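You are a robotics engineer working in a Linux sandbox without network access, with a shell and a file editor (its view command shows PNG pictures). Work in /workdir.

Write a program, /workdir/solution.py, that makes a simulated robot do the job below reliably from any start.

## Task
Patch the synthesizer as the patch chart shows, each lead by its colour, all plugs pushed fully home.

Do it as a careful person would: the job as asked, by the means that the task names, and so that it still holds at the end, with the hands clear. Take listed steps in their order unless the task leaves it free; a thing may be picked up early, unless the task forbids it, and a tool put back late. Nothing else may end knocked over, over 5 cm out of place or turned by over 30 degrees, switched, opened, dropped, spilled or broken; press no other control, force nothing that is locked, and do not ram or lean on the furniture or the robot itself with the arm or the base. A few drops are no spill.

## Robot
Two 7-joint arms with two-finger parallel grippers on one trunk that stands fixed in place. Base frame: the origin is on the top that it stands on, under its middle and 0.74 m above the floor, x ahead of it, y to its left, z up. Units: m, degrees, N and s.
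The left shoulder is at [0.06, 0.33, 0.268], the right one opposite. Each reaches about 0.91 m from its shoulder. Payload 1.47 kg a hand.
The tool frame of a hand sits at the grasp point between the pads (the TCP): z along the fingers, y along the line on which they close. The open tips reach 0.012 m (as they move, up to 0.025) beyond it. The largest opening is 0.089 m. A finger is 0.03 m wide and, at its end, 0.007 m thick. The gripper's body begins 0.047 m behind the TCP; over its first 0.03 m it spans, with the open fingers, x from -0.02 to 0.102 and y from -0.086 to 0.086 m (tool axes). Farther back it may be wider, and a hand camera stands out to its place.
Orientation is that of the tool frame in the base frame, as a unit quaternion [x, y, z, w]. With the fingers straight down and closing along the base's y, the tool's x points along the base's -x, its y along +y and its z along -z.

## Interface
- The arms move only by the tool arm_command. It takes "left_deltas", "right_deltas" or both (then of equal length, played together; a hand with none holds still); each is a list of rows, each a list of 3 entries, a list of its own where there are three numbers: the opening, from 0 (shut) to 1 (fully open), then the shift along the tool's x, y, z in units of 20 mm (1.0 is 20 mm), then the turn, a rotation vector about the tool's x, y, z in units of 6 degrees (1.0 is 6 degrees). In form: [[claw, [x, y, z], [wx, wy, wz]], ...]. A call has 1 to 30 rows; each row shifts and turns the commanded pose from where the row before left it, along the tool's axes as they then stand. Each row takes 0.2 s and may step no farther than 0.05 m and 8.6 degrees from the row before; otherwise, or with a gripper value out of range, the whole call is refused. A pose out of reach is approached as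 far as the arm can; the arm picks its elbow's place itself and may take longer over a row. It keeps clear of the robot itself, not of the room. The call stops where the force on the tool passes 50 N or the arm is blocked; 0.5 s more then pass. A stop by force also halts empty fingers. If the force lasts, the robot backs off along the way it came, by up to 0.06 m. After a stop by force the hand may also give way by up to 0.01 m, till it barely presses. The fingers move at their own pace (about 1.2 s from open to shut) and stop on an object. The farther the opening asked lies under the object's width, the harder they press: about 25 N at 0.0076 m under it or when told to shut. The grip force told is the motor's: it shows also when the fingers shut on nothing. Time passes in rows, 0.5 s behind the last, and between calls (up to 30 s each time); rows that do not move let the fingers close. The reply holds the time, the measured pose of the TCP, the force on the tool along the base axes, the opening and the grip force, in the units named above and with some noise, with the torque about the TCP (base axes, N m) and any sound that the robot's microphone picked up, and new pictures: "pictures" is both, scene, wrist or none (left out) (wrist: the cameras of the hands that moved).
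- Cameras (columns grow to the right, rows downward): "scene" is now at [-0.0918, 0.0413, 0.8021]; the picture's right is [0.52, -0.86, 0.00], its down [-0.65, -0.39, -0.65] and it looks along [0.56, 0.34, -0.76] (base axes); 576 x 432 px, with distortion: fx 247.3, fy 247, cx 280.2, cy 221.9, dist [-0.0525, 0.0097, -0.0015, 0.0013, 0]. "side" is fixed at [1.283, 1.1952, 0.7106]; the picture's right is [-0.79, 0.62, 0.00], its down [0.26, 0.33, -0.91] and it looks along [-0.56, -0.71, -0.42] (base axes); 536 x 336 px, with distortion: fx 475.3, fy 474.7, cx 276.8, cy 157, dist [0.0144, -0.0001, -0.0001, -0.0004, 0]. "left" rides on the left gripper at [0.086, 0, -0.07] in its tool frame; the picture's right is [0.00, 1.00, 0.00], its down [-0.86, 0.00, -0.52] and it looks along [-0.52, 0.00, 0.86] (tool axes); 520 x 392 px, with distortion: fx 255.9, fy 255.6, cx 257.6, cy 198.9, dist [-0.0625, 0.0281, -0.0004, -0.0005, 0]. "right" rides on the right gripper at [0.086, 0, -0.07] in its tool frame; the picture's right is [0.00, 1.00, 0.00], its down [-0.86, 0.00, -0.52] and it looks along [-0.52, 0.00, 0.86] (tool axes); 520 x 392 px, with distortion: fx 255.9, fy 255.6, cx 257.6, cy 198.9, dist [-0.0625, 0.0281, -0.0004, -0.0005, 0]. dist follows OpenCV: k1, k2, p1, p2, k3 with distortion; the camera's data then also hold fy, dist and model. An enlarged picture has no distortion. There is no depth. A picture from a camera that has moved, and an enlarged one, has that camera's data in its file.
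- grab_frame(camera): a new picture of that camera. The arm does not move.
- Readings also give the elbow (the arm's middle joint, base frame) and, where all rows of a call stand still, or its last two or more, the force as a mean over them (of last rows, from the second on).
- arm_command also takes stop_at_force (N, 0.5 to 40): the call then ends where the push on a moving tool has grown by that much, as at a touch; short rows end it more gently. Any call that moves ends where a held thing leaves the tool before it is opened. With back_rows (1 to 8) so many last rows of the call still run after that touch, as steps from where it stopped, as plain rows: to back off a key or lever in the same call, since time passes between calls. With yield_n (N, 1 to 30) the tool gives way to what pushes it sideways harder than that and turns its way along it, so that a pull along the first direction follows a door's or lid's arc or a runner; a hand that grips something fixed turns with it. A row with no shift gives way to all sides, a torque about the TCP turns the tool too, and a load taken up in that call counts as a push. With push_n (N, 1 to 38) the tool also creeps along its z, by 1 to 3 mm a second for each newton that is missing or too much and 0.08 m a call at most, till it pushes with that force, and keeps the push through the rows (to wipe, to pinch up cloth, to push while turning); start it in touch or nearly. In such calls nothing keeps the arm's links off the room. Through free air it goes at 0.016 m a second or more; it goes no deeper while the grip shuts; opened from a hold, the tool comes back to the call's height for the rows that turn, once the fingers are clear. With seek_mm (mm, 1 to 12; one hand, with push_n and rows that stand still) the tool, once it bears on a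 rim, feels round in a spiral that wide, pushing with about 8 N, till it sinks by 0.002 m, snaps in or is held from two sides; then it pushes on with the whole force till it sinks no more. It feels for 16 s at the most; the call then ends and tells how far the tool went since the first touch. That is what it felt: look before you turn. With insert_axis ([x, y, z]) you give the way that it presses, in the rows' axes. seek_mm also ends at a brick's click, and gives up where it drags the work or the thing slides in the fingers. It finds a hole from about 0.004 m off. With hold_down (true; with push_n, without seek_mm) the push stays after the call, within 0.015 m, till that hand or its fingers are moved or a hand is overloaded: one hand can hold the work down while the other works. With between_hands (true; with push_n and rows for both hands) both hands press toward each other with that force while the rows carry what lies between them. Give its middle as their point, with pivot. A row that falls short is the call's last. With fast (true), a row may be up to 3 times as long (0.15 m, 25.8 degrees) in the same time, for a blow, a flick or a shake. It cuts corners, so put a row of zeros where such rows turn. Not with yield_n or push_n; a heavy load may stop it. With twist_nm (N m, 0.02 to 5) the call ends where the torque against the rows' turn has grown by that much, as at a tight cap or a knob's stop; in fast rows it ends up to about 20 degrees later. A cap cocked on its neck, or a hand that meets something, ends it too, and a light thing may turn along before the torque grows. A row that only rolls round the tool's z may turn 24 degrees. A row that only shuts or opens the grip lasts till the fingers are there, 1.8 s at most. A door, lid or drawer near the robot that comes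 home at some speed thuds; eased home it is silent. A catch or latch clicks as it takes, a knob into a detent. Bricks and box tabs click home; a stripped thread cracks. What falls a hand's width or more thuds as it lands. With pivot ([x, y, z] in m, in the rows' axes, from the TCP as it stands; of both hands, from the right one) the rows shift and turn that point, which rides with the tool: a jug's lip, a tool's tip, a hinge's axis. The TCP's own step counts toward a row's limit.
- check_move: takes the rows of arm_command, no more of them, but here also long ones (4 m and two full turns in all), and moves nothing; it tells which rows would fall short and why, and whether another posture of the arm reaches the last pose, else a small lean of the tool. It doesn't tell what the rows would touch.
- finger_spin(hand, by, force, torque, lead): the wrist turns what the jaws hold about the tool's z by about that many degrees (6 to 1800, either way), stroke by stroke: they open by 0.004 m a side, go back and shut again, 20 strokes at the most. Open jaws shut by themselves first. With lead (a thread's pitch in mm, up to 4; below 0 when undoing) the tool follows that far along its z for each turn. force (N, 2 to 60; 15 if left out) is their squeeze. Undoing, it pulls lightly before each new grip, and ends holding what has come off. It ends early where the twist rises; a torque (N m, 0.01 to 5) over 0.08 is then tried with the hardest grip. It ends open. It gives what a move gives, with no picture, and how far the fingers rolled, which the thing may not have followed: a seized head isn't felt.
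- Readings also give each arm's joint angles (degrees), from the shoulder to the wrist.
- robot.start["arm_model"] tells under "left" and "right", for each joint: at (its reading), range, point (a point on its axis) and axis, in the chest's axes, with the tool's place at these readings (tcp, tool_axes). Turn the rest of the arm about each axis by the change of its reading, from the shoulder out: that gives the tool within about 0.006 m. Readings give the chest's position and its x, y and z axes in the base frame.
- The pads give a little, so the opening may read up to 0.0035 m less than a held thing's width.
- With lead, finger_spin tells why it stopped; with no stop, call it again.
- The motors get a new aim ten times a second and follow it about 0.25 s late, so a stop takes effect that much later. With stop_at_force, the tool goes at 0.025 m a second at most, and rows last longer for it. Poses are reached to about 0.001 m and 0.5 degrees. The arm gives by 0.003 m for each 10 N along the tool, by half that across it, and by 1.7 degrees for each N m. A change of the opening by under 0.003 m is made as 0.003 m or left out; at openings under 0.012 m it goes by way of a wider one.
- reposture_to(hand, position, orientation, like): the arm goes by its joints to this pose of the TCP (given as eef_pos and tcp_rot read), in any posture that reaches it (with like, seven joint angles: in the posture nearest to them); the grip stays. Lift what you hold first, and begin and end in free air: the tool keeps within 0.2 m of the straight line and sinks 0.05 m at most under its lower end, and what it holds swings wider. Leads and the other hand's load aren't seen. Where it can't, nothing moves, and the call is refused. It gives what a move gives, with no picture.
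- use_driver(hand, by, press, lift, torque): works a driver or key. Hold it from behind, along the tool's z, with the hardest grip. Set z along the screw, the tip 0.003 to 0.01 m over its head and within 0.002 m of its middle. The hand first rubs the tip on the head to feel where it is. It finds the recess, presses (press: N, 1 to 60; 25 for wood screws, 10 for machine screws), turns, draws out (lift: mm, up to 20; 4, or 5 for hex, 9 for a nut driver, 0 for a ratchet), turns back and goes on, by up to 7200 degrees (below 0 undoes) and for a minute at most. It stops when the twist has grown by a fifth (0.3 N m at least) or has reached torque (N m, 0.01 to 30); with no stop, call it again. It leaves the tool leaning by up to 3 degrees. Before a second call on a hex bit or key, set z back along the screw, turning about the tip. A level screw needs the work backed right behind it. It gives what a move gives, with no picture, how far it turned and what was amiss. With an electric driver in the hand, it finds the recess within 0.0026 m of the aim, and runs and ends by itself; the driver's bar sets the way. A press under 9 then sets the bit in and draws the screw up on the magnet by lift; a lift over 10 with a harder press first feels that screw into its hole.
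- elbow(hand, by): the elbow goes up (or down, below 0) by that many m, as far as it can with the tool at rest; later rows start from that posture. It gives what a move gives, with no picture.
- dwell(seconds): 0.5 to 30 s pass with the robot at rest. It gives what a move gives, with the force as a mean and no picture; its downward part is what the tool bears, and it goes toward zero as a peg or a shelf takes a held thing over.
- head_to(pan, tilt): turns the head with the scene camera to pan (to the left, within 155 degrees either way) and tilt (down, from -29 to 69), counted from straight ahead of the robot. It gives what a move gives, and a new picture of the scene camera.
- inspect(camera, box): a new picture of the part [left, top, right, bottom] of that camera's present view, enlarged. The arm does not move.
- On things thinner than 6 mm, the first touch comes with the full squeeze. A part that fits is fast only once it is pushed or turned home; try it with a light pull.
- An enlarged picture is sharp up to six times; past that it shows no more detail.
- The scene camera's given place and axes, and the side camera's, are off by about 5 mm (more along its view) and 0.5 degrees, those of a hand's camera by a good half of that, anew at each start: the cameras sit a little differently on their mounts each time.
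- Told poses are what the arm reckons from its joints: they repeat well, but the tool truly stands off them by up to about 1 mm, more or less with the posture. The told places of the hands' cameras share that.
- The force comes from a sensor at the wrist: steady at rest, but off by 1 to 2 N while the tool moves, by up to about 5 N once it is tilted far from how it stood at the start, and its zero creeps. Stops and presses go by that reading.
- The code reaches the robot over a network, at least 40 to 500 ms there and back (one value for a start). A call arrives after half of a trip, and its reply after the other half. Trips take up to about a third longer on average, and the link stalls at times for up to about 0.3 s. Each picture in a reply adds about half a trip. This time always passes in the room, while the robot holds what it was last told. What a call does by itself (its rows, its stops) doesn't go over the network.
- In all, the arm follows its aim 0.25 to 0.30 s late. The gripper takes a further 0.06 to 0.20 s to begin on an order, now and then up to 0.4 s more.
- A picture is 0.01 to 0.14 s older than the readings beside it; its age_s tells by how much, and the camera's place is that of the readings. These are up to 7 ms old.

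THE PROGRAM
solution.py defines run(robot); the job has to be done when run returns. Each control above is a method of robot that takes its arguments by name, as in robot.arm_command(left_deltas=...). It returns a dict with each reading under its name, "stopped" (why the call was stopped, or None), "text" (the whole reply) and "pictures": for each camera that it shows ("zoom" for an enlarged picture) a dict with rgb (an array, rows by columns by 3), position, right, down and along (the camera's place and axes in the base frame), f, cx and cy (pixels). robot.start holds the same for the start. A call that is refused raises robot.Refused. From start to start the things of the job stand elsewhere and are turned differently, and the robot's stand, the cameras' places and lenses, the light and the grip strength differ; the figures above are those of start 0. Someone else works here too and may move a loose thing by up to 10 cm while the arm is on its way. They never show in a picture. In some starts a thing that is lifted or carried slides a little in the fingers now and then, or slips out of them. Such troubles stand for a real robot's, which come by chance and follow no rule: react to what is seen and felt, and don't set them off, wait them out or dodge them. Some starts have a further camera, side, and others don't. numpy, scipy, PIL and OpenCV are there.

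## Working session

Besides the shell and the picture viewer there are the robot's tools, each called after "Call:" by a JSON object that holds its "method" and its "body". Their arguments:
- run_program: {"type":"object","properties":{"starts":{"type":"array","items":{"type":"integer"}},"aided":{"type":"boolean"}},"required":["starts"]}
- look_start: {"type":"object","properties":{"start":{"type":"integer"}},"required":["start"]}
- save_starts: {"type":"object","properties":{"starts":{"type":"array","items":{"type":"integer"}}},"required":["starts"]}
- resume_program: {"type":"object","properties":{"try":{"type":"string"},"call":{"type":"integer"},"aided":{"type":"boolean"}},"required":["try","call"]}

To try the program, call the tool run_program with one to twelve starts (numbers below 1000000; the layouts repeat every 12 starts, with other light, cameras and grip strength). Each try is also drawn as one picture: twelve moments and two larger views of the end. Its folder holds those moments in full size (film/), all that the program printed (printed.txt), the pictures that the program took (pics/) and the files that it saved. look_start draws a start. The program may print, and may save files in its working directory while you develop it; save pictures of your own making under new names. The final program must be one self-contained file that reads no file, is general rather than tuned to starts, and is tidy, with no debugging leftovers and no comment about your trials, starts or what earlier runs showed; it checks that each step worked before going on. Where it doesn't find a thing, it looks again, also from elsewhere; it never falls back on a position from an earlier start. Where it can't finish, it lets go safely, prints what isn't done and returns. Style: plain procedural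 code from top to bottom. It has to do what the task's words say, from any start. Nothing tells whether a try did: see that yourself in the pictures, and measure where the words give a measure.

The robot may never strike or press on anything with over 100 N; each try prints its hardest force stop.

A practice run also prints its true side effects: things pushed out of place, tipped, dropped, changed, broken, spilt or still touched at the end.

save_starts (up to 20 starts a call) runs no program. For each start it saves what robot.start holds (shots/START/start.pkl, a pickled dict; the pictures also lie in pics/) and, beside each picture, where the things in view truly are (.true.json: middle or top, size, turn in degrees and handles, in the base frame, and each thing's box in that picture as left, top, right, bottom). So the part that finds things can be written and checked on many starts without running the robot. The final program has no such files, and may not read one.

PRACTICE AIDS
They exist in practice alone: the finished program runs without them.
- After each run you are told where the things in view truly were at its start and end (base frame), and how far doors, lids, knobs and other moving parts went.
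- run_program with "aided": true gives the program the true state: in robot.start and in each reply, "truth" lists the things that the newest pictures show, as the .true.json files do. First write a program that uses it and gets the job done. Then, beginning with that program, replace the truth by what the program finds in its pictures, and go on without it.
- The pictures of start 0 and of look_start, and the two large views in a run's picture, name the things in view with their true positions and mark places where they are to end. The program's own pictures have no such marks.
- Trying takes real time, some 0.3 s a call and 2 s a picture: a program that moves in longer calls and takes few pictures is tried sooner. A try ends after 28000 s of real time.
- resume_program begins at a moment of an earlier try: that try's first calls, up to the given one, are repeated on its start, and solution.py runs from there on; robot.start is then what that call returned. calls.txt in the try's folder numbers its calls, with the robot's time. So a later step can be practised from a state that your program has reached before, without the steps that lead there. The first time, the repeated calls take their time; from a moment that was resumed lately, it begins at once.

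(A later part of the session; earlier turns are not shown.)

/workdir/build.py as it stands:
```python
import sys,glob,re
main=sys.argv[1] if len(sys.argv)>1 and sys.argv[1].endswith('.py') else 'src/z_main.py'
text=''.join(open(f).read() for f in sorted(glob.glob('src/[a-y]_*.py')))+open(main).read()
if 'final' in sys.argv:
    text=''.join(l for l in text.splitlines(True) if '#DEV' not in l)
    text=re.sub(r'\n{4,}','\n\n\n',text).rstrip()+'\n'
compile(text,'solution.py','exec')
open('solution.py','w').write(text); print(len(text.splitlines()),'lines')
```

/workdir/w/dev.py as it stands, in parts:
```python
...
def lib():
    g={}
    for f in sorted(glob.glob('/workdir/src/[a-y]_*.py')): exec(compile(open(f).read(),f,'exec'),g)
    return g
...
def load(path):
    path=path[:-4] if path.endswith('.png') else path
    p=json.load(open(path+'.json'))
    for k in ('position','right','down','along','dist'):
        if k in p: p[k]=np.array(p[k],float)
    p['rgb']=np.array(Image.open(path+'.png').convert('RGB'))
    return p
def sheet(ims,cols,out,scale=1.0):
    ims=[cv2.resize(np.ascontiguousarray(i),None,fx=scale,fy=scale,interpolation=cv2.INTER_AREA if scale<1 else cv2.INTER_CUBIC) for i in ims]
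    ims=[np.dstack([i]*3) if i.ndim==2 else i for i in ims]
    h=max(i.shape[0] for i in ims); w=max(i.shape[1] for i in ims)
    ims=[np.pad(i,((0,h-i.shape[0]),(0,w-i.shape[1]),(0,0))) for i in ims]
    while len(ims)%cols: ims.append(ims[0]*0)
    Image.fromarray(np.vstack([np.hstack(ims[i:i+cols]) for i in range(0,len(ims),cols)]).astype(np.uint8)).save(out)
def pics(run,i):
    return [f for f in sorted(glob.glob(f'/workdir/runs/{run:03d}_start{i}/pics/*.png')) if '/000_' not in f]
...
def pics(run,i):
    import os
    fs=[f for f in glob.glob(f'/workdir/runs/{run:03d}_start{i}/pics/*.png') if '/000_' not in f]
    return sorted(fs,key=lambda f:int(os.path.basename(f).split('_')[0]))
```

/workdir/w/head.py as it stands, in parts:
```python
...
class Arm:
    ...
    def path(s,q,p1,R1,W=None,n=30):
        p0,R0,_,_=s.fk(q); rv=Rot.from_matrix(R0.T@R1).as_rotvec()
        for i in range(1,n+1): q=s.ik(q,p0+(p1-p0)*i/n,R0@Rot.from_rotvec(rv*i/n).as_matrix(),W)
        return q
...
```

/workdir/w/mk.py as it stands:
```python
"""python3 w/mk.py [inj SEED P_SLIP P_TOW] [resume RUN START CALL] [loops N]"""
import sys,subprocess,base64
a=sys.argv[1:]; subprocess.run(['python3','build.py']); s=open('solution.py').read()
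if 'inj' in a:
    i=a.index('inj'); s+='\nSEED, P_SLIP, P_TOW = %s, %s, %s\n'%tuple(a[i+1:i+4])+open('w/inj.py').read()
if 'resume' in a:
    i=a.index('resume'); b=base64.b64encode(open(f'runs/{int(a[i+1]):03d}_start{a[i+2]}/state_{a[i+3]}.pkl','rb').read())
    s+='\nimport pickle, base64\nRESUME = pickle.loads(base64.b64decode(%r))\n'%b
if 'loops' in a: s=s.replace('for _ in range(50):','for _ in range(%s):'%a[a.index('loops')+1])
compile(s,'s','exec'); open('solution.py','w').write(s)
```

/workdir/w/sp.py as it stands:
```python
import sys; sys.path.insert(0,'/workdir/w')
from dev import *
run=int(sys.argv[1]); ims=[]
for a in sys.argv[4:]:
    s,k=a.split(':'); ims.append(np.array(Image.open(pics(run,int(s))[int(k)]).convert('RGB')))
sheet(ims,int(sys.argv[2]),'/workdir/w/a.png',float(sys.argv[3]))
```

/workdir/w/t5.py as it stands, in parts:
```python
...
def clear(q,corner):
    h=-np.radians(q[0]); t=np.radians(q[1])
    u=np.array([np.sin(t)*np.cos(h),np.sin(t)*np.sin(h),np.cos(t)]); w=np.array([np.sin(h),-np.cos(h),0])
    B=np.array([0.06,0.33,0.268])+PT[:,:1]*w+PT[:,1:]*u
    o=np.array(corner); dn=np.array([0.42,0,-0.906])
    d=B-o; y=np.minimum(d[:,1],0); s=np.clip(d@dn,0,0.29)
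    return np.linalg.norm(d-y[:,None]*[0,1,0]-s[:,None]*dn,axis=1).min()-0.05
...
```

View /workdir/w/a.png

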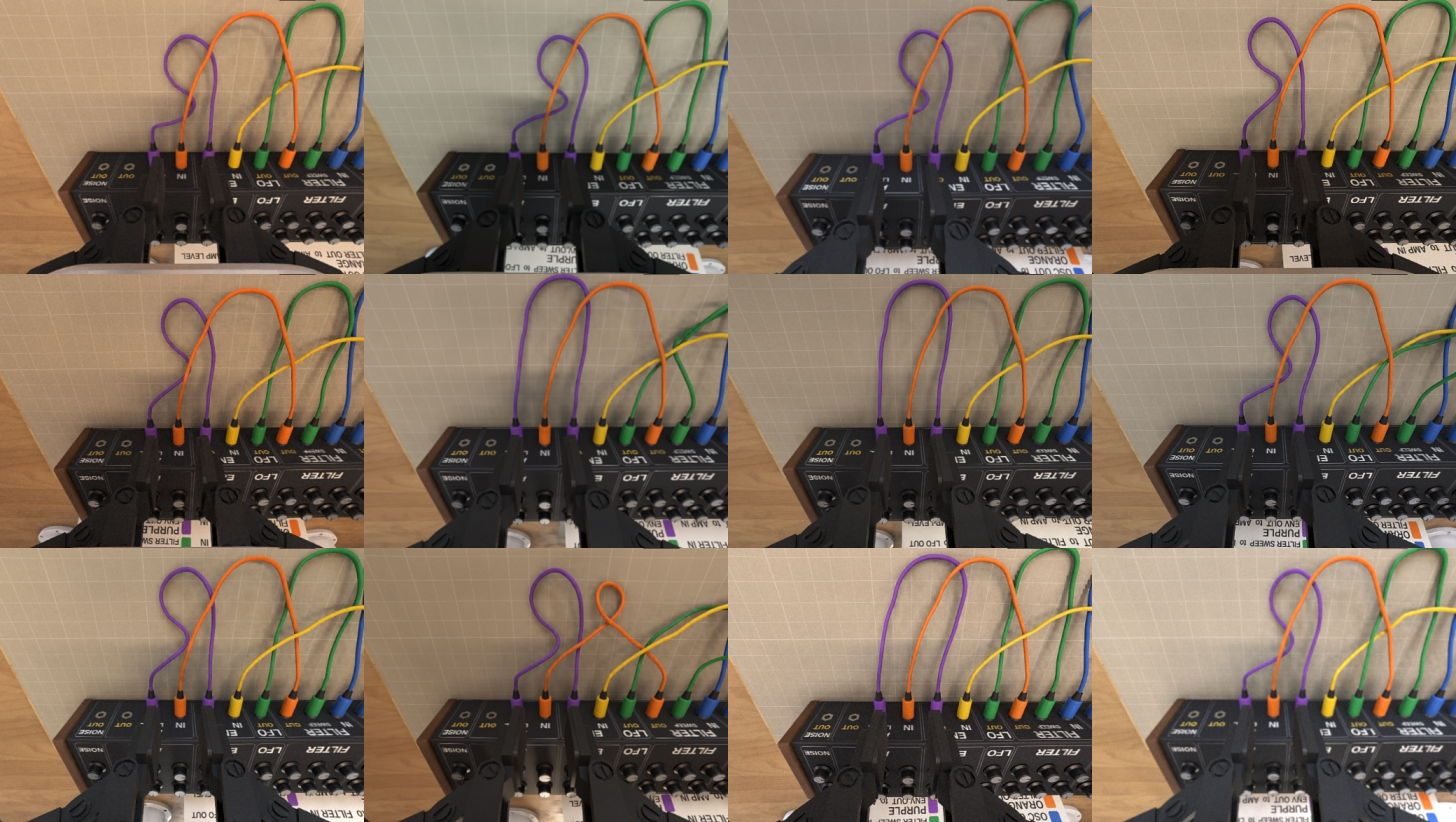

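```bash
cd /workdir && python3 w/sp.py 37 4 0.7 200004:28 200004:34 200004:59 200004:65 200004:90 200004:96 200004:100 200004:106 310103:28 310103:34 310103:59 310103:65 310103:90 310103:96 310103:100 310103:106; sed -n '/^def choose_spot/,$p' src/i_plan.py | tail -n +24; sed -n '1,/^def jack_pose/p' src/i_plan.py
```

```text
            if best is None or cost < best[0]:
                best = cost, way
    return best


def crowding(leads, colour, place, yaw):
    """How much of the leads is in the way of fingers that take a cable at a place."""
    crowd = 0
    for name, places in leads.items():
        along, across, down = ((places - place) @ tool_down(yaw)).T
        beside = (np.abs(across) < CABLE_OPENING / 2 + FINGER_THICKNESS + 0.001) & (np.abs(along) < 0.017)
        crowd += np.sum(beside & (down < 0.004) & ((np.abs(across) > 0.005) | (name != colour)))
    return 0.05 * np.log1p(crowd / 4.0)


def cable_spots(colour, leads):
    """Spots on a lead's cable, each with the lengths before and beyond it; free ones near its loose end come first."""
    line = centre_line(leads[colour])
    if len(line) < 5:
        raise Setback(f"the {colour} lead is not seen")
    gaps = cdist(line, line)
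    start = cdist(tethers(colour) or [np.median(line, axis=0)], line).argmin() % len(line)
    lengths = dijkstra(minimum_spanning_tree(gaps * (gaps < 0.032)), directed=False, indices=start)
    lengths[np.isinf(lengths)] = 0.0
    barrels = np.sum(cdist(line, leads[colour]) < 0.009, axis=1) > 135
    bare = ~np.any(gaps[:, barrels] < 0.028, axis=1) & (lengths > 0.08)
    spots = []
    for place, length, near in zip(line[bare], lengths[bare], gaps[bare] < 0.016):
        onward = (lengths[near] - lengths[near].mean()) @ line[near]
        if near.sum() > 3 and abs(onward[2]) < np.linalg.norm(onward[:2]):
            spot = {"colour": colour, "centre": place, "onward": level(heading(onward)),
                    "before": length, "beyond": lengths.max() - length}
            cost = spot["beyond"] + crowding(leads, colour, place, heading(onward)) + 0.15 * tries(spot)
            spots.append(dict(spot, cost=cost))
    return sorted(spots, key=lambda spot: spot["cost"])


def choose_tow(colour, leads):
    """A hand and the best spot on a lead's cable that it can take."""
    for spot in cable_spots(colour, leads)[:40]:
        for hand in sorted(HANDS, key=lambda hand: -SIDE[hand] * spot["centre"][1]):
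            for axis in sorted((spot["onward"], -spot["onward"]), key=lambda axis: -axis[0]):
                if grip_posture(hand, dict(spot, axis=axis), GRIPS[0]) is not None:
                    return hand, dict(spot, axis=axis)
    raise Setback(f"the {colour} lead offers no grip")


# ---------------------------------------------------------------- planning

def tries(plug, hand=None):
    """How often a plug has been gone for in vain where it lies now."""
    return sum(colour == plug["colour"] and hand in (None, user) and np.linalg.norm(place - plug["centre"]) < 0.015
               for colour, user, place in S["tried"])


def next_lead(loose):
    """A lead that is begun, unless it keeps failing; else a short and near one whose loop will cover no loose plugs."""
    def cost(colour):
        first, last = np.array(S["jacks"][colour]) * PITCH
        others = [from_panel(plug["centre"]) for name, plugs in loose.items() if name != colour for plug in plugs]
        covered = sum(first - 0.03 < along < last + 0.03 and 0.0 < out < 0.22 for along, out, _ in others)
        way = min([abs(from_panel(plug["centre"])[0] - (first + last) / 2) for plug in loose[colour]], default=1.0)
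        goes = S["goes"][colour]
        return (10.0 * len(open_jacks(colour)) + 2.0 * covered + 5.0 * (last - first) + 2.5 * way
                - 8.0 * (goes > 0) + 20.0 * (goes // 7))

    return min(loose, key=cost)


def grip_pose(plug, grip):
    """Where the tool takes a lying plug, with the cable on the camera's side and both fingertips off the table."""
    R = tool_down(heading(plug["axis"]), 0.0, grip[0])
    return plug["centre"] - R @ [-GRIP_BACK, 0.0, GRIP_DEPTH + 0.012 * abs(R[2, 1])], R


def grip_posture(hand, plug, grip):
    """A posture well above a plug, and a little aside, from which the hand can come down on it; or None."""
    p, R = grip_pose(plug, grip)
    if meets_case(p, R):
        return None
    outward = (p - S["arms"][hand]["points"][0]) * [1.0, 1.0, 0.0]
    aside = R[:, 1] * np.sign(R[:, 1] @ outward) * np.sign(0.45 - np.linalg.norm(outward))
    return best_posture(hand, p + 0.035 * aside - 0.115 * R[:, 2], R, (p, R), folded=grip[1])


def best_grip(hand, plug):
    return next((grip for grip in GRIPS if grip_posture(hand, plug, grip) is not None), None)


def level_pose(tip, yaw, roll=0.0):
    """The tool's pose that holds its plug, or one gripped as usual, level and with the tip at a place."""
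    centre, axis = np.array([-GRIP_BACK, 0.0, GRIP_DEPTH]), np.array([1.0, 0.0, 0.0])
    if S["held"]:
        centre, axis = S["held"]["centre"], S["held"]["axis"]
    R = tool_down(yaw, 0.0, roll) @ turn([0.0, np.clip(np.degrees(np.arcsin(axis[2])), -20.0, 30.0), 0.0])
    return tip - R @ (centre + PIN_TIP * axis), R


def jack_pose(jack, roll, out):
```

View /workdir/w/a.png

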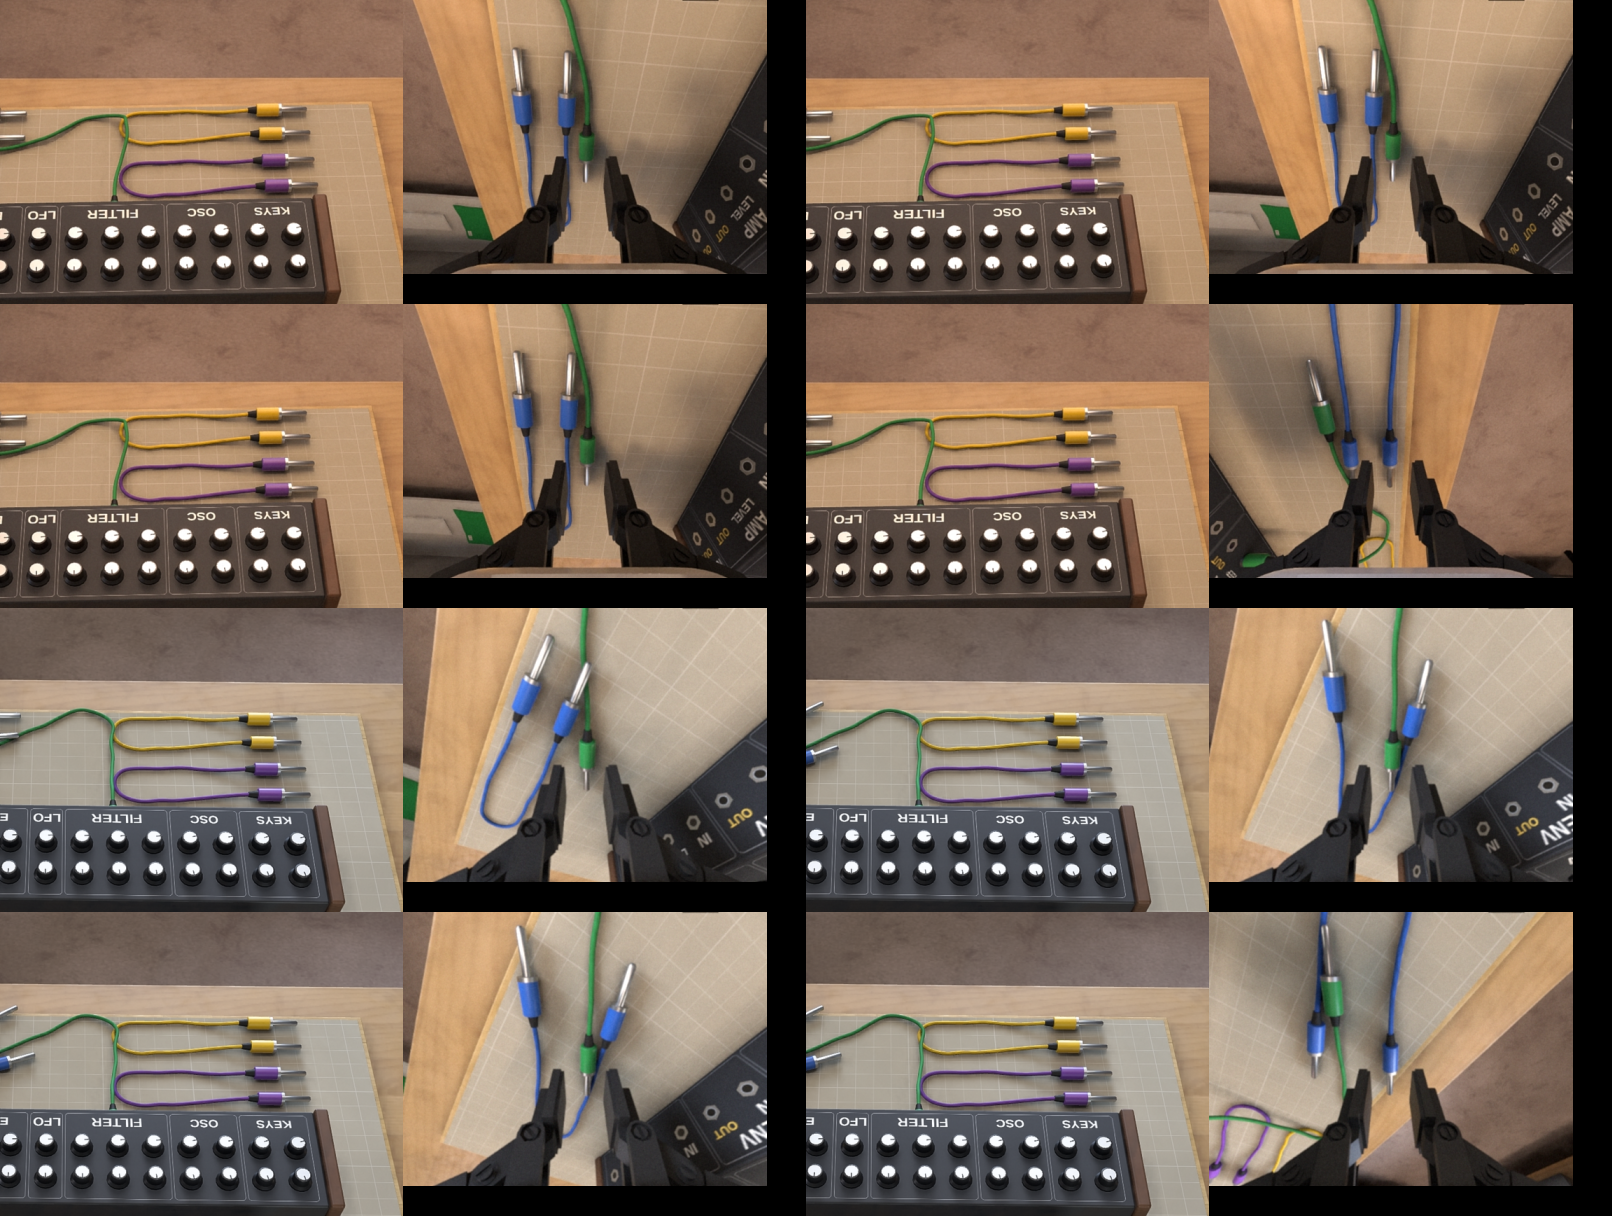

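```bash
cd /workdir && python3 w/mk.py loops 5
```

```text
1772 lines
```

Call:
{"method": "run_program", "body": {"starts": [200004,310103,97783], "aided": true}}

```text
start 200004: the program ran to its end; ended at 605 s after 471 calls; force stops 0; side effects: none; picture: runs/038_start200004/film.png
truly, at the start (base frame, m): red patch lead middle [0.441, 0.655, 0.003]; red patch plug middle [0.497, 0.558, 0.007], turned -8.0 degrees; red patch plug middle [0.464, 0.545, 0.007], turned -150.0 degrees; yellow patch lead middle [0.617, -0.027, 0.015]; yellow patch plug middle [0.638, -0.137, 0.019], turned -7.0 degrees; yellow patch plug middle [0.602, -0.138, 0.019], turned -167.0 degrees; blue patch lead middle [0.612, 0.293, 0.015]; blue patch plug middle [0.632, 0.183, 0.019], turned -14.0 degrees; blue patch plug middle [0.596, 0.182, 0.019], turned -145.0 degrees; green patch lead middle [0.536, 0.292, 0.015]; green patch plug middle [0.557, 0.181, 0.019], turned -13.0 degrees; green patch plug middle [0.521, 0.18, 0.019], turned -160.0 degrees; orange patch plug middle [0.239, 0.475, 0.007], turned 2.0 degrees; purple patch lead middle [0.542, -0.028, 0.015]; purple patch plug middle [0.563, -0.139, 0.019], turned -7.0 degrees; purple patch plug middle [0.527, -0.14, 0.019], turned -167.0 degrees
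truly, at the end (base frame, m): red patch lead middle [0.441, 0.655, 0.003]; red patch plug middle [0.497, 0.558, 0.007], turned -8.0 degrees; red patch plug middle [0.464, 0.545, 0.007], turned -150.0 degrees; yellow patch lead middle [0.619, -0.027, 0.015]; yellow patch plug middle [0.638, -0.137, 0.019], turned -154.0 degrees; yellow patch plug middle [0.603, -0.138, 0.019], turned -167.0 degrees; blue patch lead middle [0.565, -0.01, 0.029]; blue patch plug middle [0.457, -0.024, 0.048], turned 93.0 degrees; blue patch plug middle [0.456, 0.011, 0.048], turned 99.0 degrees; green patch lead middle [0.563, 0.072, 0.033]; green patch plug middle [0.456, 0.044, 0.048], turned 110.0 degrees; green patch plug middle [0.454, 0.112, 0.048], turned -90.0 degrees; orange patch lead middle [0.2, 0.58, 0.003]; orange patch plug middle [0.239, 0.475, 0.007], turned 2.0 degrees; orange patch plug middle [0.204, 0.468, 0.007], turned -157.0 degrees; purple patch lead middle [0.572, 0.27, 0.029]
Not done: no red plug is in jack 1; no red plug is in jack 3; no orange plug is in jack 7; no orange plug is in jack 11; no yellow plug is in jack 2; no yellow plug is in jack 9; no purple plug is in jack 12.

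start 310103: the program ran to its end; ended at 582 s after 496 calls; force stops 0; side effects: none; picture: runs/038_start310103/film.png
truly, at the start (base frame, m): red patch lead middle [0.45, 0.545, 0.003]; red patch plug middle [0.467, 0.434, 0.007], turned -29.0 degrees; red patch plug middle [0.431, 0.435, 0.007], turned -172.0 degrees; yellow patch lead middle [0.612, -0.136, 0.015]; yellow patch plug middle [0.63, -0.247, 0.019], turned -8.0 degrees; yellow patch plug middle [0.594, -0.247, 0.019], turned -169.0 degrees; blue patch lead middle [0.613, 0.185, 0.015]; blue patch plug middle [0.631, 0.073, 0.019], turned -15.0 degrees; blue patch plug middle [0.595, 0.073, 0.019], turned -146.0 degrees; green patch lead middle [0.538, 0.185, 0.015]; green patch plug middle [0.556, 0.073, 0.019], turned -14.0 degrees; green patch plug middle [0.52, 0.074, 0.019], turned -161.0 degrees; orange patch lead middle [0.204, 0.523, 0.003]; orange patch plug middle [0.272, 0.433, 0.007], turned 19.0 degrees; orange patch plug middle [0.24, 0.417, 0.007], turned -140.0 degrees; purple patch lead middle [0.537, -0.136, 0.015]
truly, at the end (base frame, m): red patch lead middle [0.45, 0.545, 0.003]; red patch plug middle [0.467, 0.434, 0.007], turned -29.0 degrees; red patch plug middle [0.431, 0.435, 0.007], turned -172.0 degrees; yellow patch lead middle [0.613, -0.136, 0.015]; yellow patch plug middle [0.63, -0.247, 0.019], turned -158.0 degrees; yellow patch plug middle [0.594, -0.246, 0.019], turned -150.0 degrees; blue patch lead middle [0.559, -0.109, 0.028]; blue patch plug middle [0.451, -0.129, 0.048], turned -107.0 degrees; blue patch plug middle [0.451, -0.095, 0.048], turned -95.0 degrees; green patch lead middle [0.546, -0.023, 0.033]; green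 patch plug middle [0.451, -0.061, 0.048], turned -91.0 degrees; green patch plug middle [0.451, 0.007, 0.048], turned 129.0 degrees; orange patch lead middle [0.204, 0.523, 0.003]; orange patch plug middle [0.272, 0.433, 0.007], turned 19.0 degrees; orange patch plug middle [0.24, 0.417, 0.007], turned -140.0 degrees; purple patch lead middle [0.559, 0.079, 0.034]
Not done: no red plug is in jack 1; no red plug is in jack 3; no orange plug is in jack 7; no orange plug is in jack 11; no yellow plug is in jack 2; no yellow plug is in jack 9; no purple plug is in jack 12.

start 97783: the program ran to its end; ended at 732 s after 495 calls; force stops 0; side effects: none; picture: runs/038_start97783/film.png
truly, at the start (base frame, m): red patch lead middle [0.416, 0.591, 0.005]; red patch plug middle [0.433, 0.479, 0.007], turned -180.0 degrees; red patch plug middle [0.399, 0.481, 0.007], turned 177.0 degrees; yellow patch lead middle [0.609, -0.14, 0.015]; yellow patch plug middle [0.627, -0.251, 0.019], turned -8.0 degrees; yellow patch plug middle [0.591, -0.251, 0.019], turned -169.0 degrees; blue patch lead middle [0.611, 0.18, 0.015]; blue patch plug middle [0.628, 0.069, 0.019], turned -15.0 degrees; blue patch plug middle [0.592, 0.069, 0.019], turned -147.0 degrees; green patch lead middle [0.536, 0.18, 0.015]; green patch plug middle [0.553, 0.069, 0.019], turned -14.0 degrees; green patch plug middle [0.517, 0.069, 0.019], turned -161.0 degrees; orange patch lead middle [0.369, 0.511, 0.003]; orange patch plug middle [0.349, 0.401, 0.007], turned -32.0 degrees; orange patch plug middle [0.314, 0.412, 0.007], turned -61.0 degrees; purple patch lead middle [0.534, -0.14, 0.015]
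truly, at the end (base frame, m): red patch lead middle [0.416, 0.591, 0.005]; red patch plug middle [0.433, 0.479, 0.007], turned -180.0 degrees; red patch plug middle [0.399, 0.481, 0.007], turned 177.0 degrees; yellow patch lead middle [0.63, -0.139, 0.015]; yellow patch plug middle [0.626, -0.249, 0.019], turned 173.0 degrees; yellow patch plug middle [0.589, -0.245, 0.019], turned 173.0 degrees; blue patch lead middle [0.557, -0.113, 0.03]; blue patch plug middle [0.448, -0.133, 0.048], turned 115.0 degrees; blue patch plug middle [0.448, -0.099, 0.048], turned 95.0 degrees; green patch lead middle [0.547, -0.043, 0.039]; green patch plug middle [0.448, -0.065, 0.048], turned 90.0 degrees; green patch plug middle [0.449, 0.003, 0.048], turned -95.0 degrees; orange patch lead middle [0.369, 0.511, 0.003]; orange patch plug middle [0.349, 0.401, 0.007], turned -32.0 degrees; orange patch plug middle [0.314, 0.412, 0.007], turned -61.0 degrees; purple patch lead middle [0.557, 0.08, 0.034]
Not done: no red plug is in jack 1; no red plug is in jack 3; no orange plug is in jack 7; no orange plug is in jack 11; no yellow plug is in jack 2; no yellow plug is in jack 9; no purple plug is in jack 12.
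```

```bash
cd /workdir && cp w/final_v2.py solution.py && ls runs/038_start200004/*.pkl runs/038_start310103/*.pkl; cat > w/t67.py <<'E'
import sys; sys.path.insert(0,'w')
from dev import *
g=lib(); g['log']=lambda *a: None
S=g['S']; ims=[]
for st in (200004,310103):
  for sv,lr in ((46,52),(77,83)):
    f=sorted(glob.glob(f'runs/038_start{st}/state_*.pkl'),key=lambda f:int(f.split('_')[-1][:-4]))[1]
    S.clear(); S.update(pickle.load(open(f,'rb'))); S['tried']=[]
    P=pics(37,st); M=g['mounted']
    views=[M('scene',load(P[sv+2])),M('scene',load(P[sv+3]))]; g['note_clutter'](views)
    plugs=g['loose_plugs'](views,'green'); near=g['whereabouts']('green',plugs)
    V=[M('left',load(P[lr+k])) for k in range(5)]
    leads=g['map_leads'](V,near); spots=g['cable_spots']('green',leads)
    fp=lambda p: np.round(g['from_panel'](p),3)
    print(st,S['home'],'plug',[fp(p['centre']) for p in plugs],'near',fp(near))
    for s in spots[:4]: print('   spot',fp(s['centre']),'before %.3f beyond %.3f cost %.3f'%(s['before'],s['beyond'],s['cost']))
    s=spots[0]; hang=min(s['beyond'],0.062)*s['onward']; c=g['clear_places']('green',s['centre']+hang,0.26)[0]
    print('   target',fp(c),'end now',fp(s['centre']+hang))
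    v=V[2]; im=v['rgb'].copy()
    for p in g['centre_line'](leads['green']): cv2.circle(im,tuple(int(x) for x in g['project'](v,p)),1,(255,255,255),-1)
    cv2.circle(im,tuple(int(x) for x in g['project'](v,s['centre'])),6,(255,0,0),2); cv2.circle(im,tuple(int(x) for x in g['project'](v,c)),6,(255,0,255),2)
    ims.append(im)
sheet(ims,2,'w/a.png',1.3)
E
python3 w/t67.py; grep -n "" runs/037_start200004/calls.txt | sed -n '168,222p' | cut -d: -f2 | tr '\n' ';'
```

```text
runs/038_start200004/state_125.pkl
runs/038_start200004/state_210.pkl
runs/038_start200004/state_295.pkl
runs/038_start200004/state_37.pkl
runs/038_start200004/state_372.pkl
runs/038_start310103/state_125.pkl
runs/038_start310103/state_213.pkl
runs/038_start310103/state_304.pkl
runs/038_start310103/state_36.pkl
runs/038_start310103/state_396.pkl
200004 {5: 'green'} plug [array([0.349, 0.129, 0.013])] near [0.261 0.101 0.   ]
   spot [0.284 0.137 0.016] before 0.270 beyond 0.096 cost 0.096
   spot [0.277 0.139 0.016] before 0.263 beyond 0.103 cost 0.103
   spot [0.285 0.136 0.016] before 0.272 beyond 0.094 cost 0.105
   spot [0.273 0.14  0.016] before 0.259 beyond 0.107 cost 0.107
   target [0.25 0.12 0.03] end now [0.343 0.119 0.016]
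200004 {5: 'green'} plug [array([0.35 , 0.129, 0.013])] near [0.26  0.101 0.   ]
   spot [0.286 0.136 0.016] before 0.273 beyond 0.084 cost 0.084
   spot [0.28  0.138 0.016] before 0.267 beyond 0.090 cost 0.090
   spot [0.273 0.14  0.016] before 0.260 beyond 0.098 cost 0.098
   spot [0.267 0.142 0.016] before 0.253 beyond 0.104 cost 0.104
   target [0.25 0.12 0.03] end now [0.345 0.119 0.016]
310103 {7: 'green'} plug [array([0.337, 0.123, 0.013])] near [0.273 0.101 0.   ]
   spot [0.265 0.161 0.013] before 0.320 beyond 0.000 cost 0.000
   spot [0.265 0.162 0.013] before 0.320 beyond 0.001 cost 0.001
   spot [0.263 0.162 0.014] before 0.318 beyond 0.003 cost 0.003
   spot [0.263 0.163 0.014] before 0.317 beyond 0.003 cost 0.003
   target [0.25 0.14 0.03] end now [0.265 0.161 0.013]
310103 {7: 'green'} plug [array([0.333, 0.118, 0.013])] near [0.27 0.1  0.  ]
   spot [0.28  0.148 0.014] before 0.309 beyond 0.105 cost 0.105
   spot [0.279 0.149 0.014] before 0.308 beyond 0.106 cost 0.106
   spot [0.277 0.151 0.013] before 0.305 beyond 0.109 cost 0.109
   spot [0.274 0.153 0.013] before 0.301 beyond 0.113 cost 0.113
   target [0.23 0.14 0.03] end now [0.331 0.112 0.014]
168 219.6 s arm_command;169 221.6 s arm_command;170 223.0 s arm_command;171 224.8 s reposture_to;172 227.3 s reposture_to;173 227.5 s grab_frame;174 227.7 s inspect;175 228.2 s inspect;176 228.4 s inspect;177 228.7 s grab_frame;178 228.9 s grab_frame;179 233.2 s arm_command;180 235.3 s reposture_to;181 235.4 s grab_frame;182 237.5 s reposture_to;183 237.7 s grab_frame;184 240.1 s reposture_to;185 240.3 s grab_frame;186 242.1 s reposture_to;187 242.3 s grab_frame;188 244.4 s reposture_to;189 244.5 s grab_frame;190 247.0 s reposture_to;191 249.4 s reposture_to;192 255.0 s reposture_to;193 256.9 s arm_command;194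 259.8 s arm_command;195 260.6 s arm_command;196 261.5 s arm_command;197 262.4 s arm_command;198 266.2 s arm_command;199 267.5 s arm_command;200 273.0 s arm_command;201 276.7 s arm_command;202 282.3 s arm_command;203 283.8 s arm_command;204 285.3 s arm_command;205 286.6 s arm_command;206 288.8 s reposture_to;207 288.9 s grab_frame;208 289.1 s inspect;209 289.6 s inspect;210 289.8 s inspect;211 290.1 s grab_frame;212 290.3 s grab_frame;213 294.6 s reposture_to;214 296.3 s reposture_to;215 297.7 s arm_command;216 297.8 s grab_frame;217 298.1 s inspect;218 301.8 s arm_command;219 302.0 s grab_frame;220 302.3 s inspect;221 303.6 s arm_command;222 304.8 s arm_command;
```

View /workdir/w/a.png

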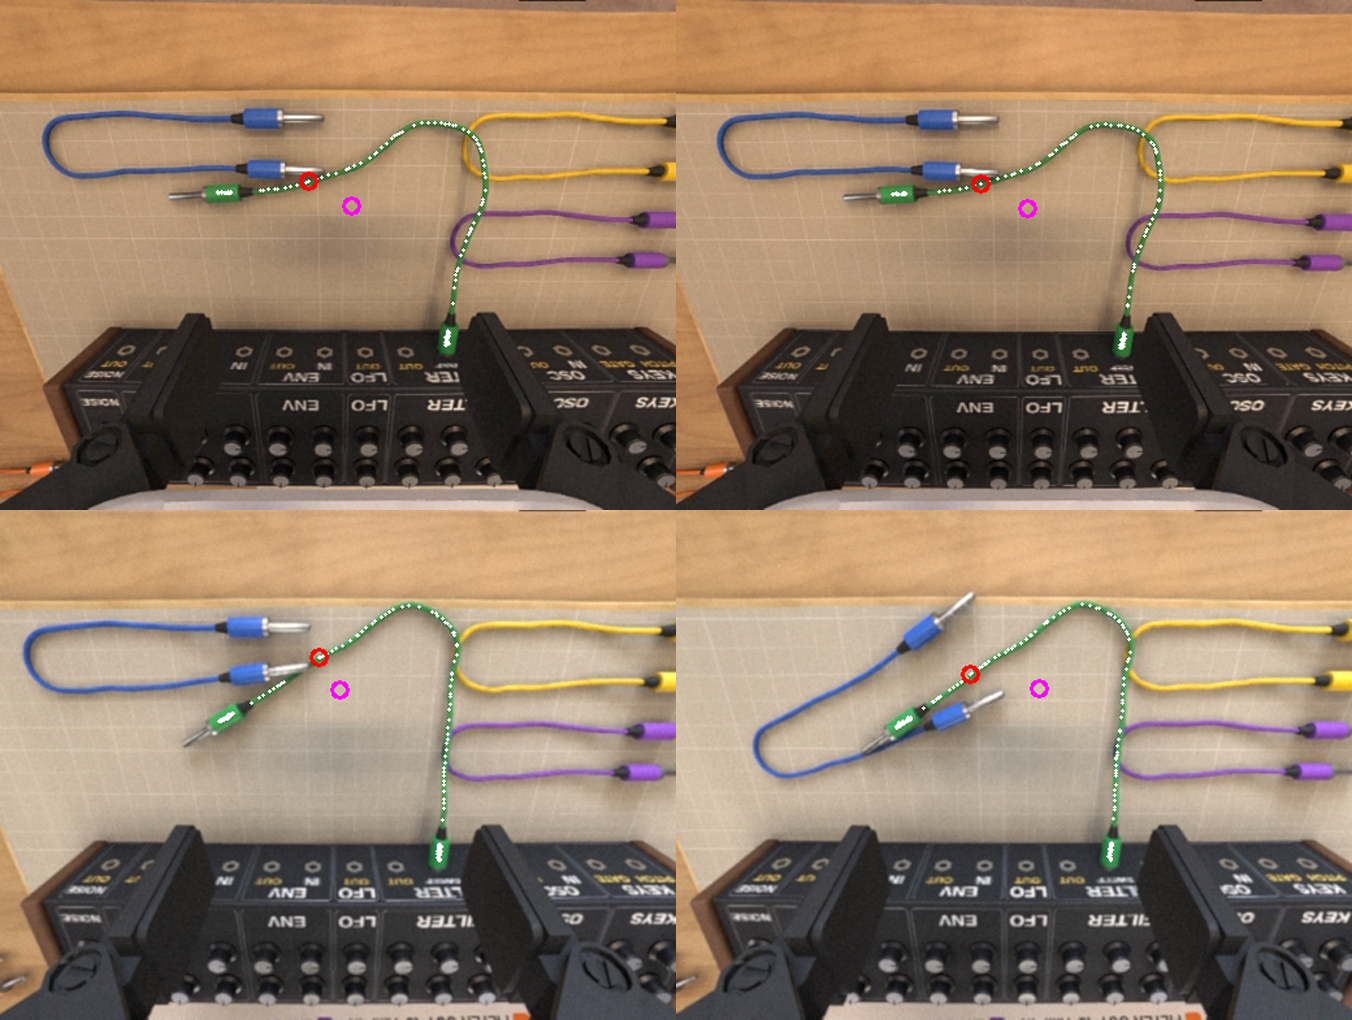

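```bash
cd /workdir && grep -h " TOW " runs/0*/log.txt | grep -v INJECT | sed -E 's/([0-9]\.[0-9]{4})[0-9]+/\1/g' | awk '{s=""; for(i=3;i<=8;i++) s=s" "$i; print s, "... z", $(NF-1), "w", $NF}' | tail -40; cat w/inj.py; ls w/*.py | tr '\n' ' '
```

```text
 blue right [0.1473, 0.1298, 0.016] -160.868 ... z 0.0] w 3
 blue right [0.1473, 0.1298, 0.016] -160.868 ... z 0.0] w 3
 blue right [0.2114, 0.1074, 0.016] 22.5366 ... z 0.0] w 0
 blue right [0.2114, 0.1074, 0.016] 22.5366 ... z 0.0] w 1
 blue right [0.1531, 0.1461, 0.016] -127.4918 ... z 0.0] w 12
 blue right [0.1531, 0.1461, 0.016] -127.4918 ... z 0.0] w 12
 blue left [0.3576, 0.1492, 0.016] -116.1503 ... z 0.0] w 40
 blue left [0.3552, 0.1533, 0.016] -111.2535 ... z -0.0] w 43
 green left [0.2978, 0.1185, 0.016] -69.9468 ... z 0.0] w 52
 green left [0.2979, 0.1194, 0.016] -70.6114 ... z 0.0] w 53
 green left [0.3288, 0.1113, 0.016] -71.5992 ... z 0.0] w 42
 green left [0.3284, 0.1132, 0.016] -68.5405 ... z 0.0] w 44
 blue right spot [0.1476, 0.1301, 0.0179] ... z 0.0407 w 0.0035
 blue right spot [0.1824, 0.0672, 0.0175] ... z 0.0452 w 0.0
 blue right spot [0.1302, 0.0499, 0.0246] ... z 0.0407 w 0.0032
 blue right spot [0.1336, 0.0519, 0.0219] ... z 0.0409 w 0.0032
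 blue left spot [0.2344, 0.1024, 0.017] ... z 0.0368 w 0.0064
 orange left spot [0.3327, 0.0938, 0.018] ... z 0.0367 w 0.0084
 orange right spot [0.2293, 0.1835, 0.0146] ... z 0.0373 w 0.0036
 orange right spot [0.2136, 0.0803, 0.0167] ... z 0.0446 w 0.0028
 orange right spot [0.1619, 0.1709, 0.0364] ... z 0.0466 w 0.0032
 orange left spot [0.2488, 0.1614, 0.0272] ... z 0.0396 w 0.0028
 yellow right spot [0.0578, 0.1387, 0.0321] ... z 0.0497 w 0.0
 orange left spot [0.3888, 0.1368, 0.0171] ... z 0.0372 w 0.0079
 orange left spot [0.3092, 0.1535, 0.0163] ... z 0.037 w 0.0079
 orange left spot [0.3359, 0.1481, 0.0304] ... z 0.0446 w 0.0132
 yellow left spot [0.4171, 0.1361, 0.0342] ... z 0.0508 w 0.0
 yellow right spot [0.0742, 0.0504, 0.0274] ... z 0.0407 w 0.0026
 yellow left spot [0.1473, 0.1777, 0.0317] ... z 0.0499 w 0.0
 green left spot [0.3443, 0.1203, 0.0285] ... z 0.0441 w 0.0137
 green left spot [0.207, 0.1119, 0.0176] ... z 0.0373 w 0.0075
 green left spot [0.2298, 0.1153, 0.0264] ... z 0.05 w 0.0
 yellow right spot [0.087, 0.1318, 0.0127] ... z 0.0371 w 0.0032
# appended to a dev build: made-up slips and tows, to practise the recovery
_chance = np.random.default_rng(SEED)
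_call, _pick_up, _choose_job = call, pick_up, choose_job


def call(control, **arguments):
    held = S.get("held")
    if held and "centre" in held and held["loose"] and S.get("fuse") is not None and control in ("arm_command", "reposture_to"):
        S["fuse"] -= 1
        if S["fuse"] < 0:
            S["fuse"] = None
            hand = held["hand"]
            log("INJECT slip", from_panel(pose(hand)[0]))
            _call("arm_command", **{hand + "_deltas": [[0.019 / 0.089, STILL, STILL]]})
            _call("arm_command", **{hand + "_deltas": [[0.0, STILL, STILL]]})
            if control == "arm_command":
                return dict(S["now"], stopped="the held thing left the tool")
    return _call(control, **arguments)


def pick_up(hand, plug, grip):
    S["fuse"] = None
    _pick_up(hand, plug, grip)
    if _chance.uniform() < P_SLIP:
        S["fuse"] = int(_chance.integers(1, 12 if len(open_jacks(plug["colour"])) == 2 else 6))


def choose_job(plugs):
    if S.pop("force_tow", False):
        return None
    if plugs and len(open_jacks(plugs[0]["colour"])) == 1 and _chance.uniform() < P_TOW:
        log("INJECT tow")
        S["force_tow"] = True
        return None
    return _choose_job(plugs)
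w/base.py w/cam.py w/dev.py w/e1.py w/e2.py w/e3.py w/ed.py w/edit1.py w/edit2.py w/edit3.py w/edit4.py w/edit5.py w/edit6.py w/edit7.py w/edit8.py w/exp.py w/final_v1.py w/final_v2.py w/head.py w/inj.py w/jolt.py w/kin.py w/m.py w/mk.py w/mont.py w/rep.py w/s1.py w/sol_021.py w/sp.py w/t1.py w/t10.py w/t11.py w/t12.py w/t13.py w/t14.py w/t15.py w/t16.py w/t17.py w/t18.py w/t19.py w/t2.py w/t20.py w/t21.py w/t22.py w/t23.py w/t24.py w/t25.py w/t26.py w/t27.py w/t28.py w/t29.py w/t3.py w/t30.py w/t31.py w/t32.py w/t33.py w/t34.py w/t35.py w/t4.py w/t40.py w/t41.py w/t42.py w/t43.py w/t44.py w/t45.py w/t46.py w/t47.py w/t48.py w/t49.py w/t5.py w/t50.py w/t51.py w/t52.py w/t53.py w/t6.py w/t60.py w/t61.py w/t62.py w/t63.py w/t64.py w/t65.py w/t66.py w/t67.py w/t7.py w/t8.py w/t9.py w/x14.py w/x16.py w/x17.py w/x19.py w/x20.py w/x22.py 
```

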